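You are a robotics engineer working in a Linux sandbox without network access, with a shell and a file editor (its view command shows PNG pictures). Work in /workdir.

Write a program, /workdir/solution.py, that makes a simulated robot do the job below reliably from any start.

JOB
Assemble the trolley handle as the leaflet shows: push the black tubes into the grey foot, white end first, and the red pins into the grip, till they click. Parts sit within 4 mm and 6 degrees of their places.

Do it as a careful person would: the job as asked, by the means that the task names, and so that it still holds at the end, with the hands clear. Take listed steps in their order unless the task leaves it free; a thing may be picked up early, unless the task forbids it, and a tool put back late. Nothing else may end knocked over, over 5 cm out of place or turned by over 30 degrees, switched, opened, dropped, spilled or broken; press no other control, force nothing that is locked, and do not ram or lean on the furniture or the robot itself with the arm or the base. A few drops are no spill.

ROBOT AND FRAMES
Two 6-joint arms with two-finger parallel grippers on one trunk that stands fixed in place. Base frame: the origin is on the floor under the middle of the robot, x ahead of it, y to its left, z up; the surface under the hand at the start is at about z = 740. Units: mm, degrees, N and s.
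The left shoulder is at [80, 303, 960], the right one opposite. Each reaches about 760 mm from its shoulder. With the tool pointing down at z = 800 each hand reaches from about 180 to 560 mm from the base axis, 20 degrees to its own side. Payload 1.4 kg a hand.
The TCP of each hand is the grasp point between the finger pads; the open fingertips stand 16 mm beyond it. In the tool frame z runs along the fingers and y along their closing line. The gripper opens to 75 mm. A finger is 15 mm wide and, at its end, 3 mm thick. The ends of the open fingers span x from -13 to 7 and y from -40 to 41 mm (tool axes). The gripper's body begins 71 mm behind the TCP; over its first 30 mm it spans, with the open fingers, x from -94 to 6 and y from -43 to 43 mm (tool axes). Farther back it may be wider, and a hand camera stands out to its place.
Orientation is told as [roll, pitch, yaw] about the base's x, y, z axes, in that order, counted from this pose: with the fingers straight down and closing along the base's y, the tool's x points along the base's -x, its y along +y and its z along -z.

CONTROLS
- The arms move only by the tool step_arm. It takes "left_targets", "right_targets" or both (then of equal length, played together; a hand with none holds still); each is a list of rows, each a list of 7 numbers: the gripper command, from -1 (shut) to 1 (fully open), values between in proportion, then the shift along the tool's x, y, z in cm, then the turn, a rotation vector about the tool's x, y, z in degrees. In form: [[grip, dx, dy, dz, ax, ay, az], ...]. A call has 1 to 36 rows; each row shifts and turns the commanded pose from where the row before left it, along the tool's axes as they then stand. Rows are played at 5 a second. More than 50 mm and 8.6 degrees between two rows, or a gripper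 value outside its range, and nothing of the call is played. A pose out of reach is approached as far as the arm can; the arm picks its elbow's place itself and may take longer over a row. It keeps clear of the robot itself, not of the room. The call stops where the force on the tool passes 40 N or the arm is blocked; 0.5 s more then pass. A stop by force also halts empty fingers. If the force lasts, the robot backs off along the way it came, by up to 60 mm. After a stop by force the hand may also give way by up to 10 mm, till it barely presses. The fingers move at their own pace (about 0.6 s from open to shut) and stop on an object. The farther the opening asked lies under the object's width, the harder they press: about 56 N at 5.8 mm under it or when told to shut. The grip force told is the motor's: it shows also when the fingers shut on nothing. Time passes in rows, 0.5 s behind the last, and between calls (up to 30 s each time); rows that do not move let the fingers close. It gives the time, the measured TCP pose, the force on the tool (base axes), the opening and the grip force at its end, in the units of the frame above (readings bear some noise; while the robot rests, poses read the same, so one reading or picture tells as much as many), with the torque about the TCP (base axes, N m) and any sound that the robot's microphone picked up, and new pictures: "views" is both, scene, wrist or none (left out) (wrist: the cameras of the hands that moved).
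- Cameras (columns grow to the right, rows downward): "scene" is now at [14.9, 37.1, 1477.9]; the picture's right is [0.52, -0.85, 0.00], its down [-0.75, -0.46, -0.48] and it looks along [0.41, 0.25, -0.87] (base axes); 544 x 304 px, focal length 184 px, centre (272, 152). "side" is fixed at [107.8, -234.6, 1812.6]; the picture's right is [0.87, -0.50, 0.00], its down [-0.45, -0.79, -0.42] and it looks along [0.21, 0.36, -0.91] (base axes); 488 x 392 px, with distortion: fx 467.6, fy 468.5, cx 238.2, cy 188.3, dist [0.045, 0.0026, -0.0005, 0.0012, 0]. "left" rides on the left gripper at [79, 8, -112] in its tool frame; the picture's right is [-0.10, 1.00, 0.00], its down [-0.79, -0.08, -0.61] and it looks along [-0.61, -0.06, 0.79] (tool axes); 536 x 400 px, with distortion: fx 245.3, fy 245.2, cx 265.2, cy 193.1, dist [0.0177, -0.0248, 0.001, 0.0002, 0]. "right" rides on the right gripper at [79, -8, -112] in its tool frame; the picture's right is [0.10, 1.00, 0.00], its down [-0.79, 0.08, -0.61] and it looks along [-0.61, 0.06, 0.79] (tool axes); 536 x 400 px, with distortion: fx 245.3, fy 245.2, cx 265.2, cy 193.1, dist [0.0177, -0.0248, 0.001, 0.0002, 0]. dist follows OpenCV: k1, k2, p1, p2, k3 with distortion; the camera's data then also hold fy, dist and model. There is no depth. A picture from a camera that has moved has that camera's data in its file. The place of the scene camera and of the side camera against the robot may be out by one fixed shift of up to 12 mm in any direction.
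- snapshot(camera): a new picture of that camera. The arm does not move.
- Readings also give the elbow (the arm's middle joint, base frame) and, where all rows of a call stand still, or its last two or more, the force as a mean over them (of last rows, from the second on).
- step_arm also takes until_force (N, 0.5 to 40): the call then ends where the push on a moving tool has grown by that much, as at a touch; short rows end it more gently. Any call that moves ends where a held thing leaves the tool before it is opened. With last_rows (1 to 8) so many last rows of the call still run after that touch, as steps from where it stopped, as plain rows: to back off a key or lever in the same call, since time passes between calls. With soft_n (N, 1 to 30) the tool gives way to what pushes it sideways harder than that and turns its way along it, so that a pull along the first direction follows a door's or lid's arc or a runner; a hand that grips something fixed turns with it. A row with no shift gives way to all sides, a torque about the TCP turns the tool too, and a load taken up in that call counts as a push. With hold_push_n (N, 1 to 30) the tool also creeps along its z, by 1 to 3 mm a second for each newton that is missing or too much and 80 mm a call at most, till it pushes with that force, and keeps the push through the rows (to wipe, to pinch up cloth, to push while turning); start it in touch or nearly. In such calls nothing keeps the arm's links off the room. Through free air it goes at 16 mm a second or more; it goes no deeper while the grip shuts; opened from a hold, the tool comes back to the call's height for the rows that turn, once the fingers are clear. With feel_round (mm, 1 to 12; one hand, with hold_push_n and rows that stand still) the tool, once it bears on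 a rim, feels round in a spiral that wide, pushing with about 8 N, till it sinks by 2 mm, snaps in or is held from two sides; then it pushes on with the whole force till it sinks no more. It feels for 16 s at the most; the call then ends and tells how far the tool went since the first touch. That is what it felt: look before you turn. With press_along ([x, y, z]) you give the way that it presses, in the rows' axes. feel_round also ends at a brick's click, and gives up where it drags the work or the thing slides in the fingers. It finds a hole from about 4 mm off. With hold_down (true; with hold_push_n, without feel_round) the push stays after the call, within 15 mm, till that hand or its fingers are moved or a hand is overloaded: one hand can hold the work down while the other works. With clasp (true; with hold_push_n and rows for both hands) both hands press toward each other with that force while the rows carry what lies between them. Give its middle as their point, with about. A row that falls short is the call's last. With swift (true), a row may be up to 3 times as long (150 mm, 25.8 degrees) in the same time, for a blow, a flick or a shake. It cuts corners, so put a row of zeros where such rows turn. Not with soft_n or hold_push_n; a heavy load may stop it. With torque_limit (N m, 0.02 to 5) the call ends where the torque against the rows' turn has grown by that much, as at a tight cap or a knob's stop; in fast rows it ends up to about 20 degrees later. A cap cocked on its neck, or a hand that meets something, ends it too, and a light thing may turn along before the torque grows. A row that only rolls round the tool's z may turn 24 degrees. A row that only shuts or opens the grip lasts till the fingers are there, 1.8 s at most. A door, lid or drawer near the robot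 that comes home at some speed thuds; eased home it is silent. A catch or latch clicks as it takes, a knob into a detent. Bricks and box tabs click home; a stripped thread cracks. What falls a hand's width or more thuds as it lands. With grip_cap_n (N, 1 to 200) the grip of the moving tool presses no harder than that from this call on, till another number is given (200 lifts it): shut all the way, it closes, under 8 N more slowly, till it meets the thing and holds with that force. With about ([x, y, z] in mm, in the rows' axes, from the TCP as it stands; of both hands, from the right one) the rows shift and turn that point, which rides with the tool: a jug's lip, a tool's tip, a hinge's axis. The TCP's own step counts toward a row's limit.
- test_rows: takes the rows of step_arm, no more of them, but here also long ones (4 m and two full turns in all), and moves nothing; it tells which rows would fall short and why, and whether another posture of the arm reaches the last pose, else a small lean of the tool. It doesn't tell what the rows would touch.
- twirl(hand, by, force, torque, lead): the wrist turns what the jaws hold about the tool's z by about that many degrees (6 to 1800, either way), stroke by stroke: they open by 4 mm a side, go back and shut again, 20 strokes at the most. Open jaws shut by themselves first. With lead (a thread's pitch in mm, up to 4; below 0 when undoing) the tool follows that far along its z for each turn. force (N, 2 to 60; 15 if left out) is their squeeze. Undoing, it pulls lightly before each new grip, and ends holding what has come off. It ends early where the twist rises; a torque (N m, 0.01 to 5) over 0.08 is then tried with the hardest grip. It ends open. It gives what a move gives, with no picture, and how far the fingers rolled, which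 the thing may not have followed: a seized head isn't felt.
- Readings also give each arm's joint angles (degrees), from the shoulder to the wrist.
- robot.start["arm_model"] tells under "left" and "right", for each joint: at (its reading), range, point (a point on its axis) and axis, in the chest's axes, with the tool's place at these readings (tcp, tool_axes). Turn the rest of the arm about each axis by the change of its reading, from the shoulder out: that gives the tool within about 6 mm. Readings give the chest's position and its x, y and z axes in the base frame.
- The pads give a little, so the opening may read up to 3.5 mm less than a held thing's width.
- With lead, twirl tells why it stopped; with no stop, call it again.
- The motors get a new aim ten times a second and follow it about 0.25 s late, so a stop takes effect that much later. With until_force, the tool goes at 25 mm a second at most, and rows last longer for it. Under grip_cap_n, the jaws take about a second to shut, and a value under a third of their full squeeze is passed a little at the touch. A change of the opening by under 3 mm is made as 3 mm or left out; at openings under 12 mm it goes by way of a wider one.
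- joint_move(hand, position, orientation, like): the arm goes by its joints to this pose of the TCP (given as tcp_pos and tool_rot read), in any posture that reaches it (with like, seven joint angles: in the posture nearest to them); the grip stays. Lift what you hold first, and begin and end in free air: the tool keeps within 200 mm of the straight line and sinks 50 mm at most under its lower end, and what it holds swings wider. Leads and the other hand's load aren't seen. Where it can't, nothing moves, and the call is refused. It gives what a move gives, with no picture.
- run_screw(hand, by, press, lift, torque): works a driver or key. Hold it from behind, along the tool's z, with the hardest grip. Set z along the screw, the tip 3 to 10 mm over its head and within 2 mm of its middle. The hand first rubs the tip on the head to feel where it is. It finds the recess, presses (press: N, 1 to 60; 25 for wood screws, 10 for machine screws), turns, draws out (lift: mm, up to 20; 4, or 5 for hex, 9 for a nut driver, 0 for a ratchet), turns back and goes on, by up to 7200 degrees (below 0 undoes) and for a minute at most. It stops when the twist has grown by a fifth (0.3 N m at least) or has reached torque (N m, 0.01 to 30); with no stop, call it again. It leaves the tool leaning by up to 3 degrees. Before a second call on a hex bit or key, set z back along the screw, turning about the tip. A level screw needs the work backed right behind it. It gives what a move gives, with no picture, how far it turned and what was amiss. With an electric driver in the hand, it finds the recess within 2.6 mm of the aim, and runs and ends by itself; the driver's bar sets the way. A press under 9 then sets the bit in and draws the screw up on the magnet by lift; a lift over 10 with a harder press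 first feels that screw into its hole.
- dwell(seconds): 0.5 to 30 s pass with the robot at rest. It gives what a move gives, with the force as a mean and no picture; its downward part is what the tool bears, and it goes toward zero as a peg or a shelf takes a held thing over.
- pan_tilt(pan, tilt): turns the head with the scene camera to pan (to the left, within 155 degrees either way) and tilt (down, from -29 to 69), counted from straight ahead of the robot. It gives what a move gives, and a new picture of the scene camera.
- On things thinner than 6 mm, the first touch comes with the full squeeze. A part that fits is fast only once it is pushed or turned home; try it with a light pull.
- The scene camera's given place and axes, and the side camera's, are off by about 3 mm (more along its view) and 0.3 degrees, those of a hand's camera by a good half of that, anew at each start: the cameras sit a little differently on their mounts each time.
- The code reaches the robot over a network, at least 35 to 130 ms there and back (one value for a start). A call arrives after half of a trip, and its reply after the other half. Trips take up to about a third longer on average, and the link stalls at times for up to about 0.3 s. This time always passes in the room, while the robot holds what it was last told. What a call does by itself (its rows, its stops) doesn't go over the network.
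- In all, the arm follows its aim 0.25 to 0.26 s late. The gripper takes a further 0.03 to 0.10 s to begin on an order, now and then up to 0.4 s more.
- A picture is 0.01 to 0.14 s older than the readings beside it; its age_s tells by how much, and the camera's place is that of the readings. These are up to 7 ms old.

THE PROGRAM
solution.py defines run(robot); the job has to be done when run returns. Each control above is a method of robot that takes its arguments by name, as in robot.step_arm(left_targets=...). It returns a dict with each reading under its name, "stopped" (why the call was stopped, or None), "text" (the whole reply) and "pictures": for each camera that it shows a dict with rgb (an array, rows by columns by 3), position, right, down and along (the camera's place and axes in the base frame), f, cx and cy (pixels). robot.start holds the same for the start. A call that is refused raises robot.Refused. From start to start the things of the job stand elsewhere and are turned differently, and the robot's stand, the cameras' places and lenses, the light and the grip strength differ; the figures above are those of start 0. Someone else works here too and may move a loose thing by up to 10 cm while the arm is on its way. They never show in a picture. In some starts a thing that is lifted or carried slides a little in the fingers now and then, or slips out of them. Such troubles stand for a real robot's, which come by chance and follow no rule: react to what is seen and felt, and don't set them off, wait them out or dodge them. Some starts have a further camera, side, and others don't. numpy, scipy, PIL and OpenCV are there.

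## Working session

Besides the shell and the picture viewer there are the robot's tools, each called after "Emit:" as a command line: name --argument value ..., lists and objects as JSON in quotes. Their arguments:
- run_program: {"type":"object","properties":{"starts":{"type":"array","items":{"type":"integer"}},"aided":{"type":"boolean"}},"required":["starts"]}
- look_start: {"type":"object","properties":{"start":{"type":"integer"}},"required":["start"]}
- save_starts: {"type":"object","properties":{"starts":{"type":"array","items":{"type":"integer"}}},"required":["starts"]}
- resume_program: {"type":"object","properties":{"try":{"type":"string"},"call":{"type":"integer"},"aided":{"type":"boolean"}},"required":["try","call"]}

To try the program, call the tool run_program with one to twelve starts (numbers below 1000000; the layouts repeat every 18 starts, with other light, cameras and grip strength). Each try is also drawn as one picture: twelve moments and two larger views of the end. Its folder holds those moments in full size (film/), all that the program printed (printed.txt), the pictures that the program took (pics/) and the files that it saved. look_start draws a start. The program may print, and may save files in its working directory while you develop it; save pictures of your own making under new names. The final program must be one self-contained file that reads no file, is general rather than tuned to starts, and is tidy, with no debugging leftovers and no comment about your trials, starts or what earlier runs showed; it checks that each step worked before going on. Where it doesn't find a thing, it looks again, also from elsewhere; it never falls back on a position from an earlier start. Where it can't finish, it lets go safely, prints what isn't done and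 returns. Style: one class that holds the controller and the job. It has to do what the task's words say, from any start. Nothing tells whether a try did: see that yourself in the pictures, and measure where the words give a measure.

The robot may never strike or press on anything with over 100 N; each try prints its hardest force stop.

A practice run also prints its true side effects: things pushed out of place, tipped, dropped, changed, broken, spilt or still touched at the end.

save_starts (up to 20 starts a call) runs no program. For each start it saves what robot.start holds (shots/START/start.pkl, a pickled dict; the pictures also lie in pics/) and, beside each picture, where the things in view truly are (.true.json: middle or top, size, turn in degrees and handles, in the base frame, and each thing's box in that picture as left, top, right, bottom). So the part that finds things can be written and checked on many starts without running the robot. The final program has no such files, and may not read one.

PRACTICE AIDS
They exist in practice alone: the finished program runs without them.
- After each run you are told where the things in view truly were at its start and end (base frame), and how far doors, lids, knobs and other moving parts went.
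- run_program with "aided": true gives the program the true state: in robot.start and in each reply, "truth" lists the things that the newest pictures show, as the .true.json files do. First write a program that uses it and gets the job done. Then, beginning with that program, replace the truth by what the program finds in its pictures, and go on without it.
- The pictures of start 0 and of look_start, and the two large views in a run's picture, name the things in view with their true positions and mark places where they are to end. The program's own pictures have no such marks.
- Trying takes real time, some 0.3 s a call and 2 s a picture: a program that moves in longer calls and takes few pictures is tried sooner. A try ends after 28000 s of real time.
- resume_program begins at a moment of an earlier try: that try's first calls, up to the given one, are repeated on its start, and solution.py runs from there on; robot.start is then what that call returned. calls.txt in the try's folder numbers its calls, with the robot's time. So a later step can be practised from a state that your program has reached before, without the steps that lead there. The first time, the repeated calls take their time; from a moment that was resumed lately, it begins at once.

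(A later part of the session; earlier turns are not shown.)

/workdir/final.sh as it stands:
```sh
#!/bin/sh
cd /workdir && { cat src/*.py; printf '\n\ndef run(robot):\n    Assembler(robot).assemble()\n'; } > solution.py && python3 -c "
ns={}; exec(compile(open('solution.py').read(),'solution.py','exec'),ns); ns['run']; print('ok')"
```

Emit:
run_program --starts '[224,225,226,227,228,229,230,231,232,233,234,235]'

```text
start 224: the program ran to its end; ended at 1230 s after 747 calls; force stops 0; side effects: none; picture: runs/050_start224/film.png
truly, at the start (base frame, mm): handle foot middle [500.0, 203.0, 753.0], turned 32.0 degrees; guide bezel middle [606.0, 382.0, 753.0], turned 13.0 degrees; inner tube middle [290.0, -64.0, 747.0], turned 12.0 degrees; inner tube middle [382.0, -191.0, 747.0], turned 0.0 degrees; hand grip middle [502.0, -282.0, 753.0], turned 133.0 degrees; outer tube middle [278.0, 215.0, 749.0], turned -4.0 degrees; outer tube middle [361.0, 193.0, 749.0], turned 0.0 degrees; lock pin middle [271.0, -433.0, 748.0], turned -8.0 degrees; lock pin middle [502.0, -115.0, 748.0], turned -35.0 degrees; pin block middle [328.0, -365.0, 750.0], turned -90.0 degrees
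truly, at the end (base frame, mm): handle foot middle [419.0, 250.0, 753.0], turned 7.0 degrees; guide bezel middle [447.0, 34.0, 753.0], turned 7.0 degrees; inner tube middle [372.0, 105.0, 753.0], turned 7.0 degrees; inner tube middle [501.0, 121.0, 753.0], turned 8.0 degrees; hand grip middle [456.0, -31.0, 753.0], turned -83.0 degrees; outer tube middle [368.0, 135.0, 753.0], turned 7.0 degrees; outer tube middle [497.0, 151.0, 753.0], turned 7.0 degrees; lock pin middle [388.0, -14.0, 760.0], turned -81.0 degrees; lock pin middle [517.0, 2.0, 760.0], turned -56.0 degrees; pin block middle [328.0, -365.0, 750.0], turned -90.0 degrees
Trouble: stopped in row 7 (left hand): the held thing left the tool; the commanded pose is now the measured one
DONE

start 225: the program ran to its end; ended at 1418 s after 838 calls; force stops 0; side effects: none; picture: runs/050_start225/film.png
truly, at the start (base frame, mm): handle foot middle [593.0, 332.0, 753.0], turned 38.0 degrees; guide bezel middle [473.0, 443.0, 753.0], turned -1.0 degrees; inner tube middle [345.0, -126.0, 747.0], turned 3.0 degrees; inner tube middle [425.0, -87.0, 747.0], turned -10.0 degrees; hand grip middle [612.0, -419.0, 753.0], turned 121.0 degrees; outer tube middle [326.0, 248.0, 749.0], turned -7.0 degrees; outer tube middle [453.0, 272.0, 749.0], turned 7.0 degrees; lock pin middle [620.0, -133.0, 748.0], turned -75.0 degrees; lock pin middle [497.0, -97.0, 748.0], turned -121.0 degrees; pin block middle [378.0, -315.0, 750.0], turned -90.0 degrees
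truly, at the end (base frame, mm): handle foot middle [463.0, 268.0, 753.0], turned -4.0 degrees; guide bezel middle [448.0, 51.0, 753.0], turned -4.0 degrees; inner tube middle [518.0, 126.0, 753.0], turned -4.0 degrees; inner tube middle [389.0, 135.0, 753.0], turned -4.0 degrees; hand grip middle [443.0, -15.0, 753.0], turned -94.0 degrees; outer tube middle [391.0, 166.0, 753.0], turned -4.0 degrees; outer tube middle [520.0, 156.0, 753.0], turned -4.0 degrees; lock pin middle [510.0, 5.0, 759.0], turned -98.0 degrees; lock pin middle [380.0, 15.0, 760.0], turned 174.0 degrees; pin block middle [378.0, -315.0, 750.0], turned -90.0 degrees
Trouble: the outer 2 is not where it was
Trouble: the inner 2 is not where it was
DONE

start 226: the program ran to its end; ended at 586 s after 1114 calls; force stops 0; side effects: none; picture: runs/050_start226/film.png
truly, at the start (base frame, mm): handle foot middle [379.0, 319.0, 753.0], turned 10.0 degrees; guide bezel middle [391.0, 522.0, 753.0], turned 19.0 degrees; inner tube middle [304.0, 19.0, 747.0], turned -5.0 degrees; inner tube middle [176.0, -14.0, 747.0], turned 2.0 degrees; hand grip middle [437.0, -21.0, 753.0], turned 20.0 degrees; outer tube middle [183.0, 254.0, 749.0], turned -9.0 degrees; outer tube middle [255.0, 330.0, 749.0], turned 3.0 degrees; lock pin middle [459.0, -223.0, 748.0], turned -142.0 degrees; lock pin middle [233.0, -139.0, 748.0], turned -55.0 degrees; pin block middle [228.0, -265.0, 750.0], turned -90.0 degrees; leaflet middle [657.0, 147.0, 873.0], turned -79.0 degrees
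truly, at the end (base frame, mm): handle foot middle [388.0, 152.0, 753.0], turned 6.0 degrees; guide bezel middle [388.0, 548.0, 753.0], turned 5.0 degrees; inner tube middle [572.0, -205.0, 747.0], turned 6.0 degrees; inner tube middle [176.0, -14.0, 747.0], turned 2.0 degrees; hand grip middle [437.0, -21.0, 753.0], turned 20.0 degrees; outer tube middle [183.0, 254.0, 749.0], turned -9.0 degrees; outer tube middle [474.0, 375.0, 749.0], turned 5.0 degrees; lock pin middle [459.0, -223.0, 748.0], turned -142.0 degrees; lock pin middle [233.0, -139.0, 748.0], turned -55.0 degrees; pin block middle [228.0, -265.0, 750.0], turned -90.0 degrees
Trouble: no way to take the outer 2
Trouble: cannot get the outer 2 into the right hand
Trouble: no way to take the outer 2
Trouble: cannot get the outer 2 into the right hand
Trouble: no way to take the outer 2
Trouble: cannot get the outer 2 into the right hand
Trouble: cannot get the outer 2 into the right hand
Trouble: no way to take the outer 2
Trouble: cannot get the outer 2 into the right hand
Trouble: cannot get the outer 2 into the right hand
EXC Trouble('gave up') drive:2170 > body:2212 > must:2201

start 227: the program ran to its end; ended at 1080 s after 661 calls; force stops 0; side effects: none; picture: runs/050_start227/film.png
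truly, at the start (base frame, mm): handle foot middle [480.0, 286.0, 753.0], turned -21.0 degrees; guide bezel middle [497.0, 415.0, 753.0], turned -8.0 degrees; inner tube middle [284.0, -107.0, 747.0], turned -2.0 degrees; inner tube middle [441.0, -184.0, 747.0], turned 5.0 degrees; hand grip middle [586.0, -374.0, 753.0], turned 165.0 degrees; outer tube middle [290.0, 286.0, 749.0], turned -3.0 degrees; outer tube middle [357.0, 157.0, 749.0], turned 3.0 degrees; lock pin middle [498.0, -172.0, 748.0], turned -130.0 degrees; lock pin middle [559.0, -86.0, 748.0], turned -68.0 degrees; pin block middle [328.0, -365.0, 750.0], turned -90.0 degrees
truly, at the end (base frame, mm): handle foot middle [447.0, 264.0, 753.0], turned -5.0 degrees; guide bezel middle [427.0, 46.0, 753.0], turned -5.0 degrees; inner tube middle [370.0, 133.0, 753.0], turned -5.0 degrees; inner tube middle [499.0, 121.0, 753.0], turned -5.0 degrees; hand grip middle [421.0, -18.0, 753.0], turned -95.0 degrees; outer tube middle [373.0, 163.0, 753.0], turned -5.0 degrees; outer tube middle [502.0, 151.0, 753.0], turned -5.0 degrees; lock pin middle [358.0, 13.0, 759.0], turned 24.0 degrees; lock pin middle [488.0, 1.0, 759.0], turned -51.0 degrees; pin block middle [328.0, -365.0, 750.0], turned -90.0 degrees
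Trouble: stopped in row 6 (left hand): the held thing left the tool; the commanded pose is now the measured one
Trouble: stopped in row 6 (right hand): the held thing left the tool; the commanded pose is now the measured one
DONE

start 228: the program ran to its end; ended at 1491 s after 938 calls; force stops 0; side effects: none; picture: runs/050_start228/film.png
truly, at the start (base frame, mm): handle foot middle [475.0, 341.0, 753.0], turned -6.0 degrees; guide bezel middle [573.0, 470.0, 753.0], turned -15.0 degrees; inner tube middle [298.0, -54.0, 747.0], turned 5.0 degrees; inner tube middle [444.0, -158.0, 747.0], turned -3.0 degrees; hand grip middle [608.0, -330.0, 753.0], turned 163.0 degrees; outer tube middle [310.0, 319.0, 749.0], turned -1.0 degrees; outer tube middle [446.0, 169.0, 749.0], turned -29.0 degrees; lock pin middle [306.0, -382.0, 748.0], turned 142.0 degrees; lock pin middle [545.0, -159.0, 748.0], turned 100.0 degrees; pin block middle [328.0, -315.0, 750.0], turned -90.0 degrees; leaflet middle [689.0, 46.0, 873.0], turned -94.0 degrees
truly, at the end (base frame, mm): handle foot middle [466.0, 273.0, 753.0], turned -4.0 degrees; guide bezel middle [450.0, 56.0, 753.0], turned -4.0 degrees; inner tube middle [391.0, 141.0, 753.0], turned -4.0 degrees; inner tube middle [520.0, 131.0, 753.0], turned -4.0 degrees; hand grip middle [445.0, -10.0, 753.0], turned -94.0 degrees; outer tube middle [393.0, 171.0, 753.0], turned -4.0 degrees; outer tube middle [522.0, 161.0, 753.0], turned -4.0 degrees; lock pin middle [382.0, 20.0, 760.0], turned 167.0 degrees; lock pin middle [512.0, 11.0, 760.0], turned -169.0 degrees; pin block middle [328.0, -315.0, 750.0], turned -90.0 degrees
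Trouble: stopped in row 7 (right hand): the held thing left the tool; the commanded pose is now the measured one
Trouble: stopped in row 6 (right hand): the held thing left the tool; the commanded pose is now the measured one
Trouble: stopped in row 7 (right hand): the held thing left the tool; the commanded pose is now the measured one
Trouble: no way to take the pin 2
DONE

start 229: the program ran to its end; ended at 1208 s after 702 calls; force stops 0; side effects: none; picture: runs/050_start229/film.png
truly, at the start (base frame, mm): handle foot middle [510.0, 347.0, 753.0], turned 33.0 degrees; guide bezel middle [508.0, 532.0, 753.0], turned -24.0 degrees; inner tube middle [284.0, -31.0, 747.0], turned 3.0 degrees; inner tube middle [351.0, -61.0, 747.0], turned -9.0 degrees; hand grip middle [547.0, -85.0, 753.0], turned -79.0 degrees; outer tube middle [277.0, 335.0, 749.0], turned -1.0 degrees; outer tube middle [356.0, 329.0, 749.0], turned -15.0 degrees; lock pin middle [443.0, 8.0, 748.0], turned 64.0 degrees; lock pin middle [450.0, -252.0, 748.0], turned 175.0 degrees; pin block middle [328.0, -265.0, 750.0], turned -90.0 degrees
truly, at the end (base frame, mm): handle foot middle [423.0, 305.0, 753.0], turned 1.0 degrees; guide bezel middle [429.0, 87.0, 753.0], turned 1.0 degrees; inner tube middle [362.0, 166.0, 753.0], turned 1.0 degrees; inner tube middle [491.0, 169.0, 753.0], turned 2.0 degrees; hand grip middle [430.0, 22.0, 753.0], turned -88.0 degrees; outer tube middle [361.0, 196.0, 753.0], turned 1.0 degrees; outer tube middle [491.0, 199.0, 753.0], turned 1.0 degrees; lock pin middle [364.0, 45.0, 760.0], turned 166.0 degrees; lock pin middle [494.0, 49.0, 760.0], turned -88.0 degrees; pin block middle [328.0, -265.0, 750.0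], turned -90.0 degrees
DONE

start 230: the program ran to its end; ended at 1150 s after 721 calls; force stops 2, the hardest at 40 N; side effects: none; picture: runs/050_start230/film.png
truly, at the start (base frame, mm): handle foot middle [520.0, 373.0, 753.0], turned -30.0 degrees; guide bezel middle [594.0, 512.0, 753.0], turned 17.0 degrees; inner tube middle [291.0, -79.0, 747.0], turned 8.0 degrees; inner tube middle [417.0, 75.0, 747.0], turned -18.0 degrees; hand grip middle [602.0, -192.0, 753.0], turned -165.0 degrees; outer tube middle [280.0, 290.0, 749.0], turned -1.0 degrees; outer tube middle [354.0, 354.0, 749.0], turned -7.0 degrees; lock pin middle [397.0, -339.0, 748.0], turned 176.0 degrees; lock pin middle [526.0, 3.0, 748.0], turned -109.0 degrees; pin block middle [328.0, -265.0, 750.0], turned -90.0 degrees
truly, at the end (base frame, mm): handle foot middle [418.0, 311.0, 753.0], turned -2.0 degrees; guide bezel middle [410.0, 93.0, 753.0], turned -2.0 degrees; inner tube middle [348.0, 176.0, 753.0], turned -2.0 degrees; inner tube middle [478.0, 171.0, 753.0], turned -2.0 degrees; hand grip middle [407.0, 27.0, 753.0], turned -92.0 degrees; outer tube middle [349.0, 206.0, 753.0], turned -2.0 degrees; outer tube middle [479.0, 201.0, 753.0], turned -2.0 degrees; lock pin middle [343.0, 55.0, 760.0], turned -65.0 degrees; lock pin middle [473.0, 51.0, 759.0], turned -118.0 degrees; pin block middle [328.0, -265.0, 750.0], turned -90.0 degrees
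Trouble: stopped in row 6 (right hand): the force on the tool passed its limit at 40 N (the readings are from after the stop); the commanded pose is now the measured one
Trouble: stopped in row 6 (right hand): the force on the tool passed its limit at 40 N (the readings are from after the stop); the commanded pose is now the measured one
DONE

start 231: the program ran to its end; ended at 2629 s after 1651 calls; force stops 0; side effects: none; picture: runs/050_start231/film.png
truly, at the start (base frame, mm): handle foot middle [428.0, 387.0, 753.0], turned -32.0 degrees; guide bezel middle [426.0, 530.0, 753.0], turned 2.0 degrees; inner tube middle [256.0, 17.0, 747.0], turned -5.0 degrees; inner tube middle [313.0, -43.0, 747.0], turned -1.0 degrees; hand grip middle [416.0, 110.0, 753.0], turned 21.0 degrees; outer tube middle [253.0, 312.0, 749.0], turned -3.0 degrees; outer tube middle [306.0, 340.0, 749.0], turned 3.0 degrees; lock pin middle [362.0, -189.0, 748.0], turned -67.0 degrees; lock pin middle [418.0, -309.0, 748.0], turned 136.0 degrees; pin block middle [278.0, -265.0, 750.0], turned -90.0 degrees; leaflet middle [673.0, 33.0, 873.0], turned -77.0 degrees
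truly, at the end (base frame, mm): handle foot middle [391.0, 318.0, 753.0], turned 5.0 degrees; guide bezel middle [409.0, 96.0, 753.0], turned 7.0 degrees; inner tube middle [337.0, 176.0, 753.0], turned 5.0 degrees; inner tube middle [467.0, 187.0, 753.0], turned 5.0 degrees; hand grip middle [415.0, 36.0, 753.0], turned -85.0 degrees; outer tube middle [335.0, 206.0, 753.0], turned 5.0 degrees; outer tube middle [464.0, 217.0, 753.0], turned 5.0 degrees; lock pin middle [477.0, 67.0, 760.0], turned -112.0 degrees; lock pin middle [339.0, -265.0, 755.0], turned -109.0 degrees; pin block middle [278.0, -265.0, 750.0], turned -90.0 degrees; leaflet middle [673.0, 33.0, 873.0], turned -77.0 degrees
Trouble: stopped in row 7 (left hand): the held thing left the tool; the commanded pose is now the measured one
Trouble: the inner 1 has moved
Trouble: stopped in row 6 (right hand): the held thing left the tool; the commanded pose is now the measured one
Trouble: stopped in row 6 (right hand): the held thing left the tool; the commanded pose is now the measured one
Trouble: no way to stand the pin 1 in its hole
Trouble: the pin 2 is not where it was
Trouble: the pin 2 is not on its line
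Trouble: cannot find foot, pin 2
Trouble: cannot find foot, pin 2
Trouble: cannot find foot, pin 2
Trouble: cannot find foot, pin 2
Trouble: the pin 2 is not where it was
Trouble: cannot find pin 2
Trouble: cannot find pin 2
Trouble: the pin 2 is not where it was
EXC Trouble('gave up') drive:2170 > body:2212 > must:2201

start 232: the program ran to its end; ended at 1199 s after 710 calls; force stops 0; side effects: none; picture: runs/050_start232/film.png
truly, at the start (base frame, mm): handle foot middle [507.0, 241.0, 753.0], turned -3.0 degrees; guide bezel middle [445.0, 373.0, 753.0], turned 6.0 degrees; inner tube middle [286.0, -189.0, 747.0], turned 7.0 degrees; inner tube middle [347.0, -222.0, 747.0], turned 3.0 degrees; hand grip middle [490.0, -270.0, 753.0], turned 89.0 degrees; outer tube middle [288.0, 226.0, 749.0], turned -13.0 degrees; outer tube middle [391.0, 78.0, 749.0], turned -13.0 degrees; lock pin middle [687.0, -375.0, 748.0], turned 64.0 degrees; lock pin middle [271.0, -487.0, 748.0], turned -128.0 degrees; pin block middle [328.0, -415.0, 750.0], turned -90.0 degrees
truly, at the end (base frame, mm): handle foot middle [466.0, 242.0, 753.0], turned -5.0 degrees; guide bezel middle [446.0, 25.0, 753.0], turned -5.0 degrees; inner tube middle [389.0, 111.0, 753.0], turned -5.0 degrees; inner tube middle [518.0, 99.0, 753.0], turned -5.0 degrees; hand grip middle [440.0, -41.0, 753.0], turned -95.0 degrees; outer tube middle [521.0, 129.0, 753.0], turned -5.0 degrees; outer tube middle [392.0, 141.0, 753.0], turned -5.0 degrees; lock pin middle [507.0, -21.0, 759.0], turned -48.0 degrees; lock pin middle [378.0, -10.0, 760.0], turned -84.0 degrees; pin block middle [328.0, -415.0, 750.0], turned -90.0 degrees
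DONE

start 233: the program ran to its end; ended at 1499 s after 990 calls; force stops 0; side effects: none; picture: runs/050_start233/film.png
truly, at the start (base frame, mm): handle foot middle [687.0, 54.0, 753.0], turned -26.0 degrees; guide bezel middle [781.0, 163.0, 753.0], turned -68.0 degrees; inner tube middle [247.0, -85.0, 747.0], turned -38.0 degrees; inner tube middle [332.0, -188.0, 747.0], turned -59.0 degrees; hand grip middle [278.0, -545.0, 753.0], turned -36.0 degrees; outer tube middle [513.0, 173.0, 749.0], turned -51.0 degrees; outer tube middle [602.0, 176.0, 749.0], turned -45.0 degrees; lock pin middle [538.0, -194.0, 748.0], turned 140.0 degrees; lock pin middle [416.0, -220.0, 748.0], turned -164.0 degrees
truly, at the end (base frame, mm): handle foot middle [424.0, 24.0, 753.0], turned -10.0 degrees; guide bezel middle [385.0, -193.0, 753.0], turned -10.0 degrees; inner tube middle [464.0, -123.0, 753.0], turned -10.0 degrees; inner tube middle [336.0, -100.0, 753.0], turned -10.0 degrees; hand grip middle [374.0, -255.0, 753.0], turned -100.0 degrees; outer tube middle [341.0, -70.0, 753.0], turned -10.0 degrees; outer tube middle [469.0, -94.0, 753.0], turned -10.0 degrees; lock pin middle [443.0, -242.0, 760.0], turned 74.0 degrees; tape measure middle [382.0, -735.0, 773.0], turned -110.0 degrees
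Trouble: stopped in row 7 (right hand): the held thing left the tool; the commanded pose is now the measured one
Trouble: stopped in row 6 (right hand): the held thing left the tool; the commanded pose is now the measured one
Trouble: the pin 1 is not where it was
Trouble: stopped in row 7 (right hand): the held thing left the tool; the commanded pose is now the measured one
DONE

start 234: the program ran to its end; ended at 1266 s after 776 calls; force stops 1, the hardest at 40 N; side effects: none; picture: runs/050_start234/film.png
truly, at the start (base frame, mm): handle foot middle [447.0, 342.0, 753.0], turned -30.0 degrees; guide bezel middle [420.0, 470.0, 753.0], turned -15.0 degrees; inner tube middle [224.0, -28.0, 747.0], turned 4.0 degrees; inner tube middle [300.0, -51.0, 747.0], turned -4.0 degrees; hand grip middle [427.0, 50.0, 753.0], turned 79.0 degrees; outer tube middle [232.0, 252.0, 749.0], turned -1.0 degrees; outer tube middle [289.0, 264.0, 749.0], turned 4.0 degrees; lock pin middle [417.0, -194.0, 748.0], turned -60.0 degrees; lock pin middle [506.0, -32.0, 748.0], turned -4.0 degrees; pin block middle [278.0, -315.0, 750.0], turned -90.0 degrees
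truly, at the end (base frame, mm): handle foot middle [443.0, 265.0, 753.0], turned 0.0 degrees; guide bezel middle [442.0, 46.0, 753.0], turned 0.0 degrees; inner tube middle [508.0, 127.0, 753.0], turned 0.0 degrees; inner tube middle [378.0, 127.0, 753.0], turned 0.0 degrees; hand grip middle [443.0, -18.0, 753.0], turned -90.0 degrees; outer tube middle [508.0, 158.0, 753.0], turned 0.0 degrees; outer tube middle [378.0, 158.0, 753.0], turned 0.0 degrees; lock pin middle [378.0, 7.0, 759.0], turned -88.0 degrees; lock pin middle [508.0, 7.0, 761.0], turned -106.0 degrees; pin block middle [278.0, -315.0, 750.0], turned -90.0 degrees
Trouble: stopped in row 7 (right hand): the force on the tool passed its limit at 40 N (the readings are from after the stop); the commanded pose is now the measured one
DONE

start 235: the program ran to its end; ended at 1305 s after 817 calls; force stops 0; side effects: none; picture: runs/050_start235/film.png
truly, at the start (base frame, mm): handle foot middle [491.0, 398.0, 753.0], turned -16.0 degrees; guide bezel middle [458.0, 533.0, 753.0], turned -6.0 degrees; inner tube middle [297.0, -14.0, 747.0], turned 9.0 degrees; inner tube middle [354.0, -50.0, 747.0], turned 0.0 degrees; hand grip middle [476.0, 44.0, 753.0], turned -93.0 degrees; outer tube middle [288.0, 354.0, 749.0], turned 8.0 degrees; outer tube middle [354.0, 338.0, 749.0], turned 3.0 degrees; lock pin middle [531.0, -208.0, 748.0], turned -173.0 degrees; lock pin middle [412.0, -120.0, 748.0], turned 177.0 degrees; pin block middle [328.0, -265.0, 750.0], turned -90.0 degrees; leaflet middle [730.0, 224.0, 873.0], turned -86.0 degrees
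truly, at the end (base frame, mm): handle foot middle [444.0, 303.0, 753.0], turned -8.0 degrees; guide bezel middle [414.0, 88.0, 753.0], turned -8.0 degrees; inner tube middle [489.0, 158.0, 753.0], turned -8.0 degrees; inner tube middle [361.0, 176.0, 753.0], turned -8.0 degrees; hand grip middle [404.0, 23.0, 753.0], turned -98.0 degrees; outer tube middle [365.0, 206.0, 753.0], turned -8.0 degrees; outer tube middle [493.0, 188.0, 753.0], turned -8.0 degrees; lock pin middle [472.0, 39.0, 760.0], turned -84.0 degrees; lock pin middle [343.0, 57.0, 759.0], turned 118.0 degrees; pin block middle [328.0, -265.0, 750.0], turned -90.0 degrees
DONE
```

```bash
cd /workdir && ./final.sh
```

```text
ok
```

```bash
cd /workdir
cut -c1-190 runs/050_start226/notes.txt; echo; for s in 230 234; do grep -B4 -A1 "40 N" runs/050_start$s/notes.txt | cut -c1-200; done
```

```text
[0 0s] survey
[0 0s] overview
[33 65s] search
[33 65s] overview
CK survey call 50 t 97.1
[50 97s] put_aside inner 1
[104 111s] shift_part left inner 1
[104 111s] grasp left inner 1
[123 141s] release left
[131 148s] shift_part left foot
[131 148s] grasp left foot
[145 172s] release left
site [390. 150. 753.] 5.0
CK foot call 149 t 177.1
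[149 177s] join outer 2 -65.0
[149 177s] fetch outer 2
[163 177s] set_free outer 2
[163 177s] drag outer 2
[163 177s] put_aside inner 2
[163 177s] put_aside outer 1
[208 206s] shift_part left outer 1
[208 206s] grasp left outer 1
[224 231s] release left
[270 251s] shift_part left outer 2
[270 251s] grasp left outer 2
PRINT Trouble: no way to take the outer 2
   at Trouble attempt:2069 > fit_next:2091 > join:2037 > enter:1991 > fetch:1782 > relocate:1608 > shift_part:1529 > grasp:1431
[271 251s] recover
[271 251s] search
[271 251s] join outer 2 -65.0
[271 251s] fetch outer 2
[345 251s] set_free outer 2
[345 251s] drag outer 2
[345 251s] put_aside inner 2
[345 251s] put_aside inner 1
[390 251s] shift_part right inner 1
[390 251s] grasp right inner 1
[405 310s] release right
[485 325s] set_free outer 2
[485 325s] drag outer 2
[485 325s] put_aside inner 2
[485 325s] put_aside bezel
[486 325s] shift_part left bezel
[486 325s] grasp left bezel
[500 368s] release left
[579 377s] set_free outer 2
[579 377s] drag outer 2
[579 377s] put_aside inner 2
PRINT Trouble: cannot get the outer 2 into the right hand
   at Trouble attempt:2069 > fit_next:2091 > join:2037 > enter:1991 > fetch:1785
[579 377s] recover
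[579 377s] search
[583 405s] join outer 2 -65.0
[583 405s] fetch outer 2
[627 419s] shift_part left outer 2
[627 419s] grasp left outer 2
PRINT Trouble: no way to take the outer 2
   at Trouble attempt:2069 > fit_next:2091 > join:2037 > enter:1991 > fetch:1782 > relocate:1608 > shift_part:1529 > grasp:1431
[628 419s] recover
[628 419s] search
[628 419s] join outer 2 -65.0
[628 419s] fetch outer 2
[704 419s] set_free outer 2
[704 419s] drag outer 2
[704 419s] put_aside inner 2
PRINT Trouble: cannot get the outer 2 into the right hand
   at Trouble attempt:2069 > fit_next:2091 > join:2037 > enter:1991 > fetch:1785
[704 419s] recover
[704 419s] search
[708 450s] join outer 2 -65.0
[708 450s] fetch outer 2
[751 463s] shift_part left outer 2
[751 463s] grasp left outer 2
PRINT Trouble: no way to take the outer 2
   at Trouble attempt:2069 > fit_next:2091 > join:2037 > enter:1991 > fetch:1782 > relocate:1608 > shift_part:1529 > grasp:1431
[752 463s] recover
[752 463s] search
[752 463s] join outer 2 -65.0
[752 463s] fetch outer 2
[828 463s] set_free outer 2
[828 463s] drag outer 2
[828 463s] put_aside inner 2
PRINT Trouble: cannot get the outer 2 into the right hand
   at Trouble attempt:2069 > fit_next:2091 > join:2037 > enter:1991 > fetch:1785
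[828 463s] recover
[828 463s] search
[832 493s] join outer 2 -65.0
[832 493s] fetch outer 2
[909 497s] set_free outer 2
[909 497s] drag outer 2
[909 497s] put_aside inner 2
PRINT Trouble: cannot get the outer 2 into the right hand
   at Trouble attempt:2069 > fit_next:2091 > join:2037 > enter:1991 > fetch:1785
[909 497s] recover
[909 497s] search
[913 524s] join outer 2 -65.0
[913 524s] fetch outer 2
[956 537s] shift_part left outer 2
[956 537s] grasp left outer 2
PRINT Trouble: no way to take the outer 2
   at Trouble attempt:2069 > fit_next:2091 > join:2037 > enter:1991 > fetch:1782 > relocate:1608 > shift_part:1529 > grasp:1431
[957 537s] recover
[957 537s] search
[957 537s] join outer 2 -65.0
[957 537s] fetch outer 2
[1033 537s] set_free outer 2
[1033 537s] drag outer 2
[1033 537s] put_aside inner 2
PRINT Trouble: cannot get the outer 2 into the right hand
   at Trouble attempt:2069 > fit_next:2091 > join:2037 > enter:1991 > fetch:1785
[1033 537s] recover
[1033 537s] search
[1037 568s] join outer 2 -65.0
[1037 568s] fetch outer 2
[1114 573s] set_free outer 2
[1114 573s] drag outer 2
[1114 573s] put_aside inner 2
PRINT Trouble: cannot get the outer 2 into the right hand
   at Trouble attempt:2069 > fit_next:2091 > join:2037 > enter:1991 > fetch:1785
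PRINT EXC Trouble('gave up') drive:2170 > body:2212 > must:2201
   at Trouble drive:2170 > body:2212 > must:2201
cpu 250
CK end call 1114 t 572.9

[515 833s] join pin 2 65.0
[515 833s] fetch pin 2
[515 833s] shift_part right pin 2
[517 837s] grasp right pin 2
PRINT Trouble: stopped in row 6 (right hand): the force on the tool passed its limit at 40 N (the readings are from after the stop); the commanded pose is now the measured one
   at Trouble attempt:2069 > fit_next:2091 > join:2037 > enter_pin:2015 > fetch:1782 > relocate:1608 > shift_part:1531 > lay_down:1538 > move:1190 > follow:1177 > send:1127 > step:1150
--
shove 8 4 [651] off [-0.1  9.6 -0.7] rot [ 0.1 -0.2  0.5] FR [0.1, -0.4, 0.3] FL [-0.8, 0.2, -0.4] w 0.0 13.2
[652 1044s] slide pin 1 -65.0 6
[652 1044s] release right
[657 1054s] snap_home pin 1 -65.0
PRINT Trouble: stopped in row 6 (right hand): the force on the tool passed its limit at 40 N (the readings are from after the stop); the commanded pose is now the measured one
   at Trouble attempt:2069 > fit_next:2091 > join:2046 > snap_home:1945 > press:2192 > press:1862 > follow:1177 > send:1127 > step:1150
[698 1145s] slide pin 1 -65.0 6
[698 1145s] release right
[703 1155s] snap_home pin 1 -65.0
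press [715] 13.0 skew [ 0. -0.] stroke 7.9 tips [ 1.4  1.7 -0.5] 
PRINT Trouble: stopped in row 7 (right hand): the force on the tool passed its limit at 40 N (the readings are from after the stop); the commanded pose is now the measured one
   at Trouble attempt:2069 > fit_next:2091 > join:2046 > snap_home:1945 > press:2192 > press:1862 > follow:1177 > send:1127 > step:1150
```

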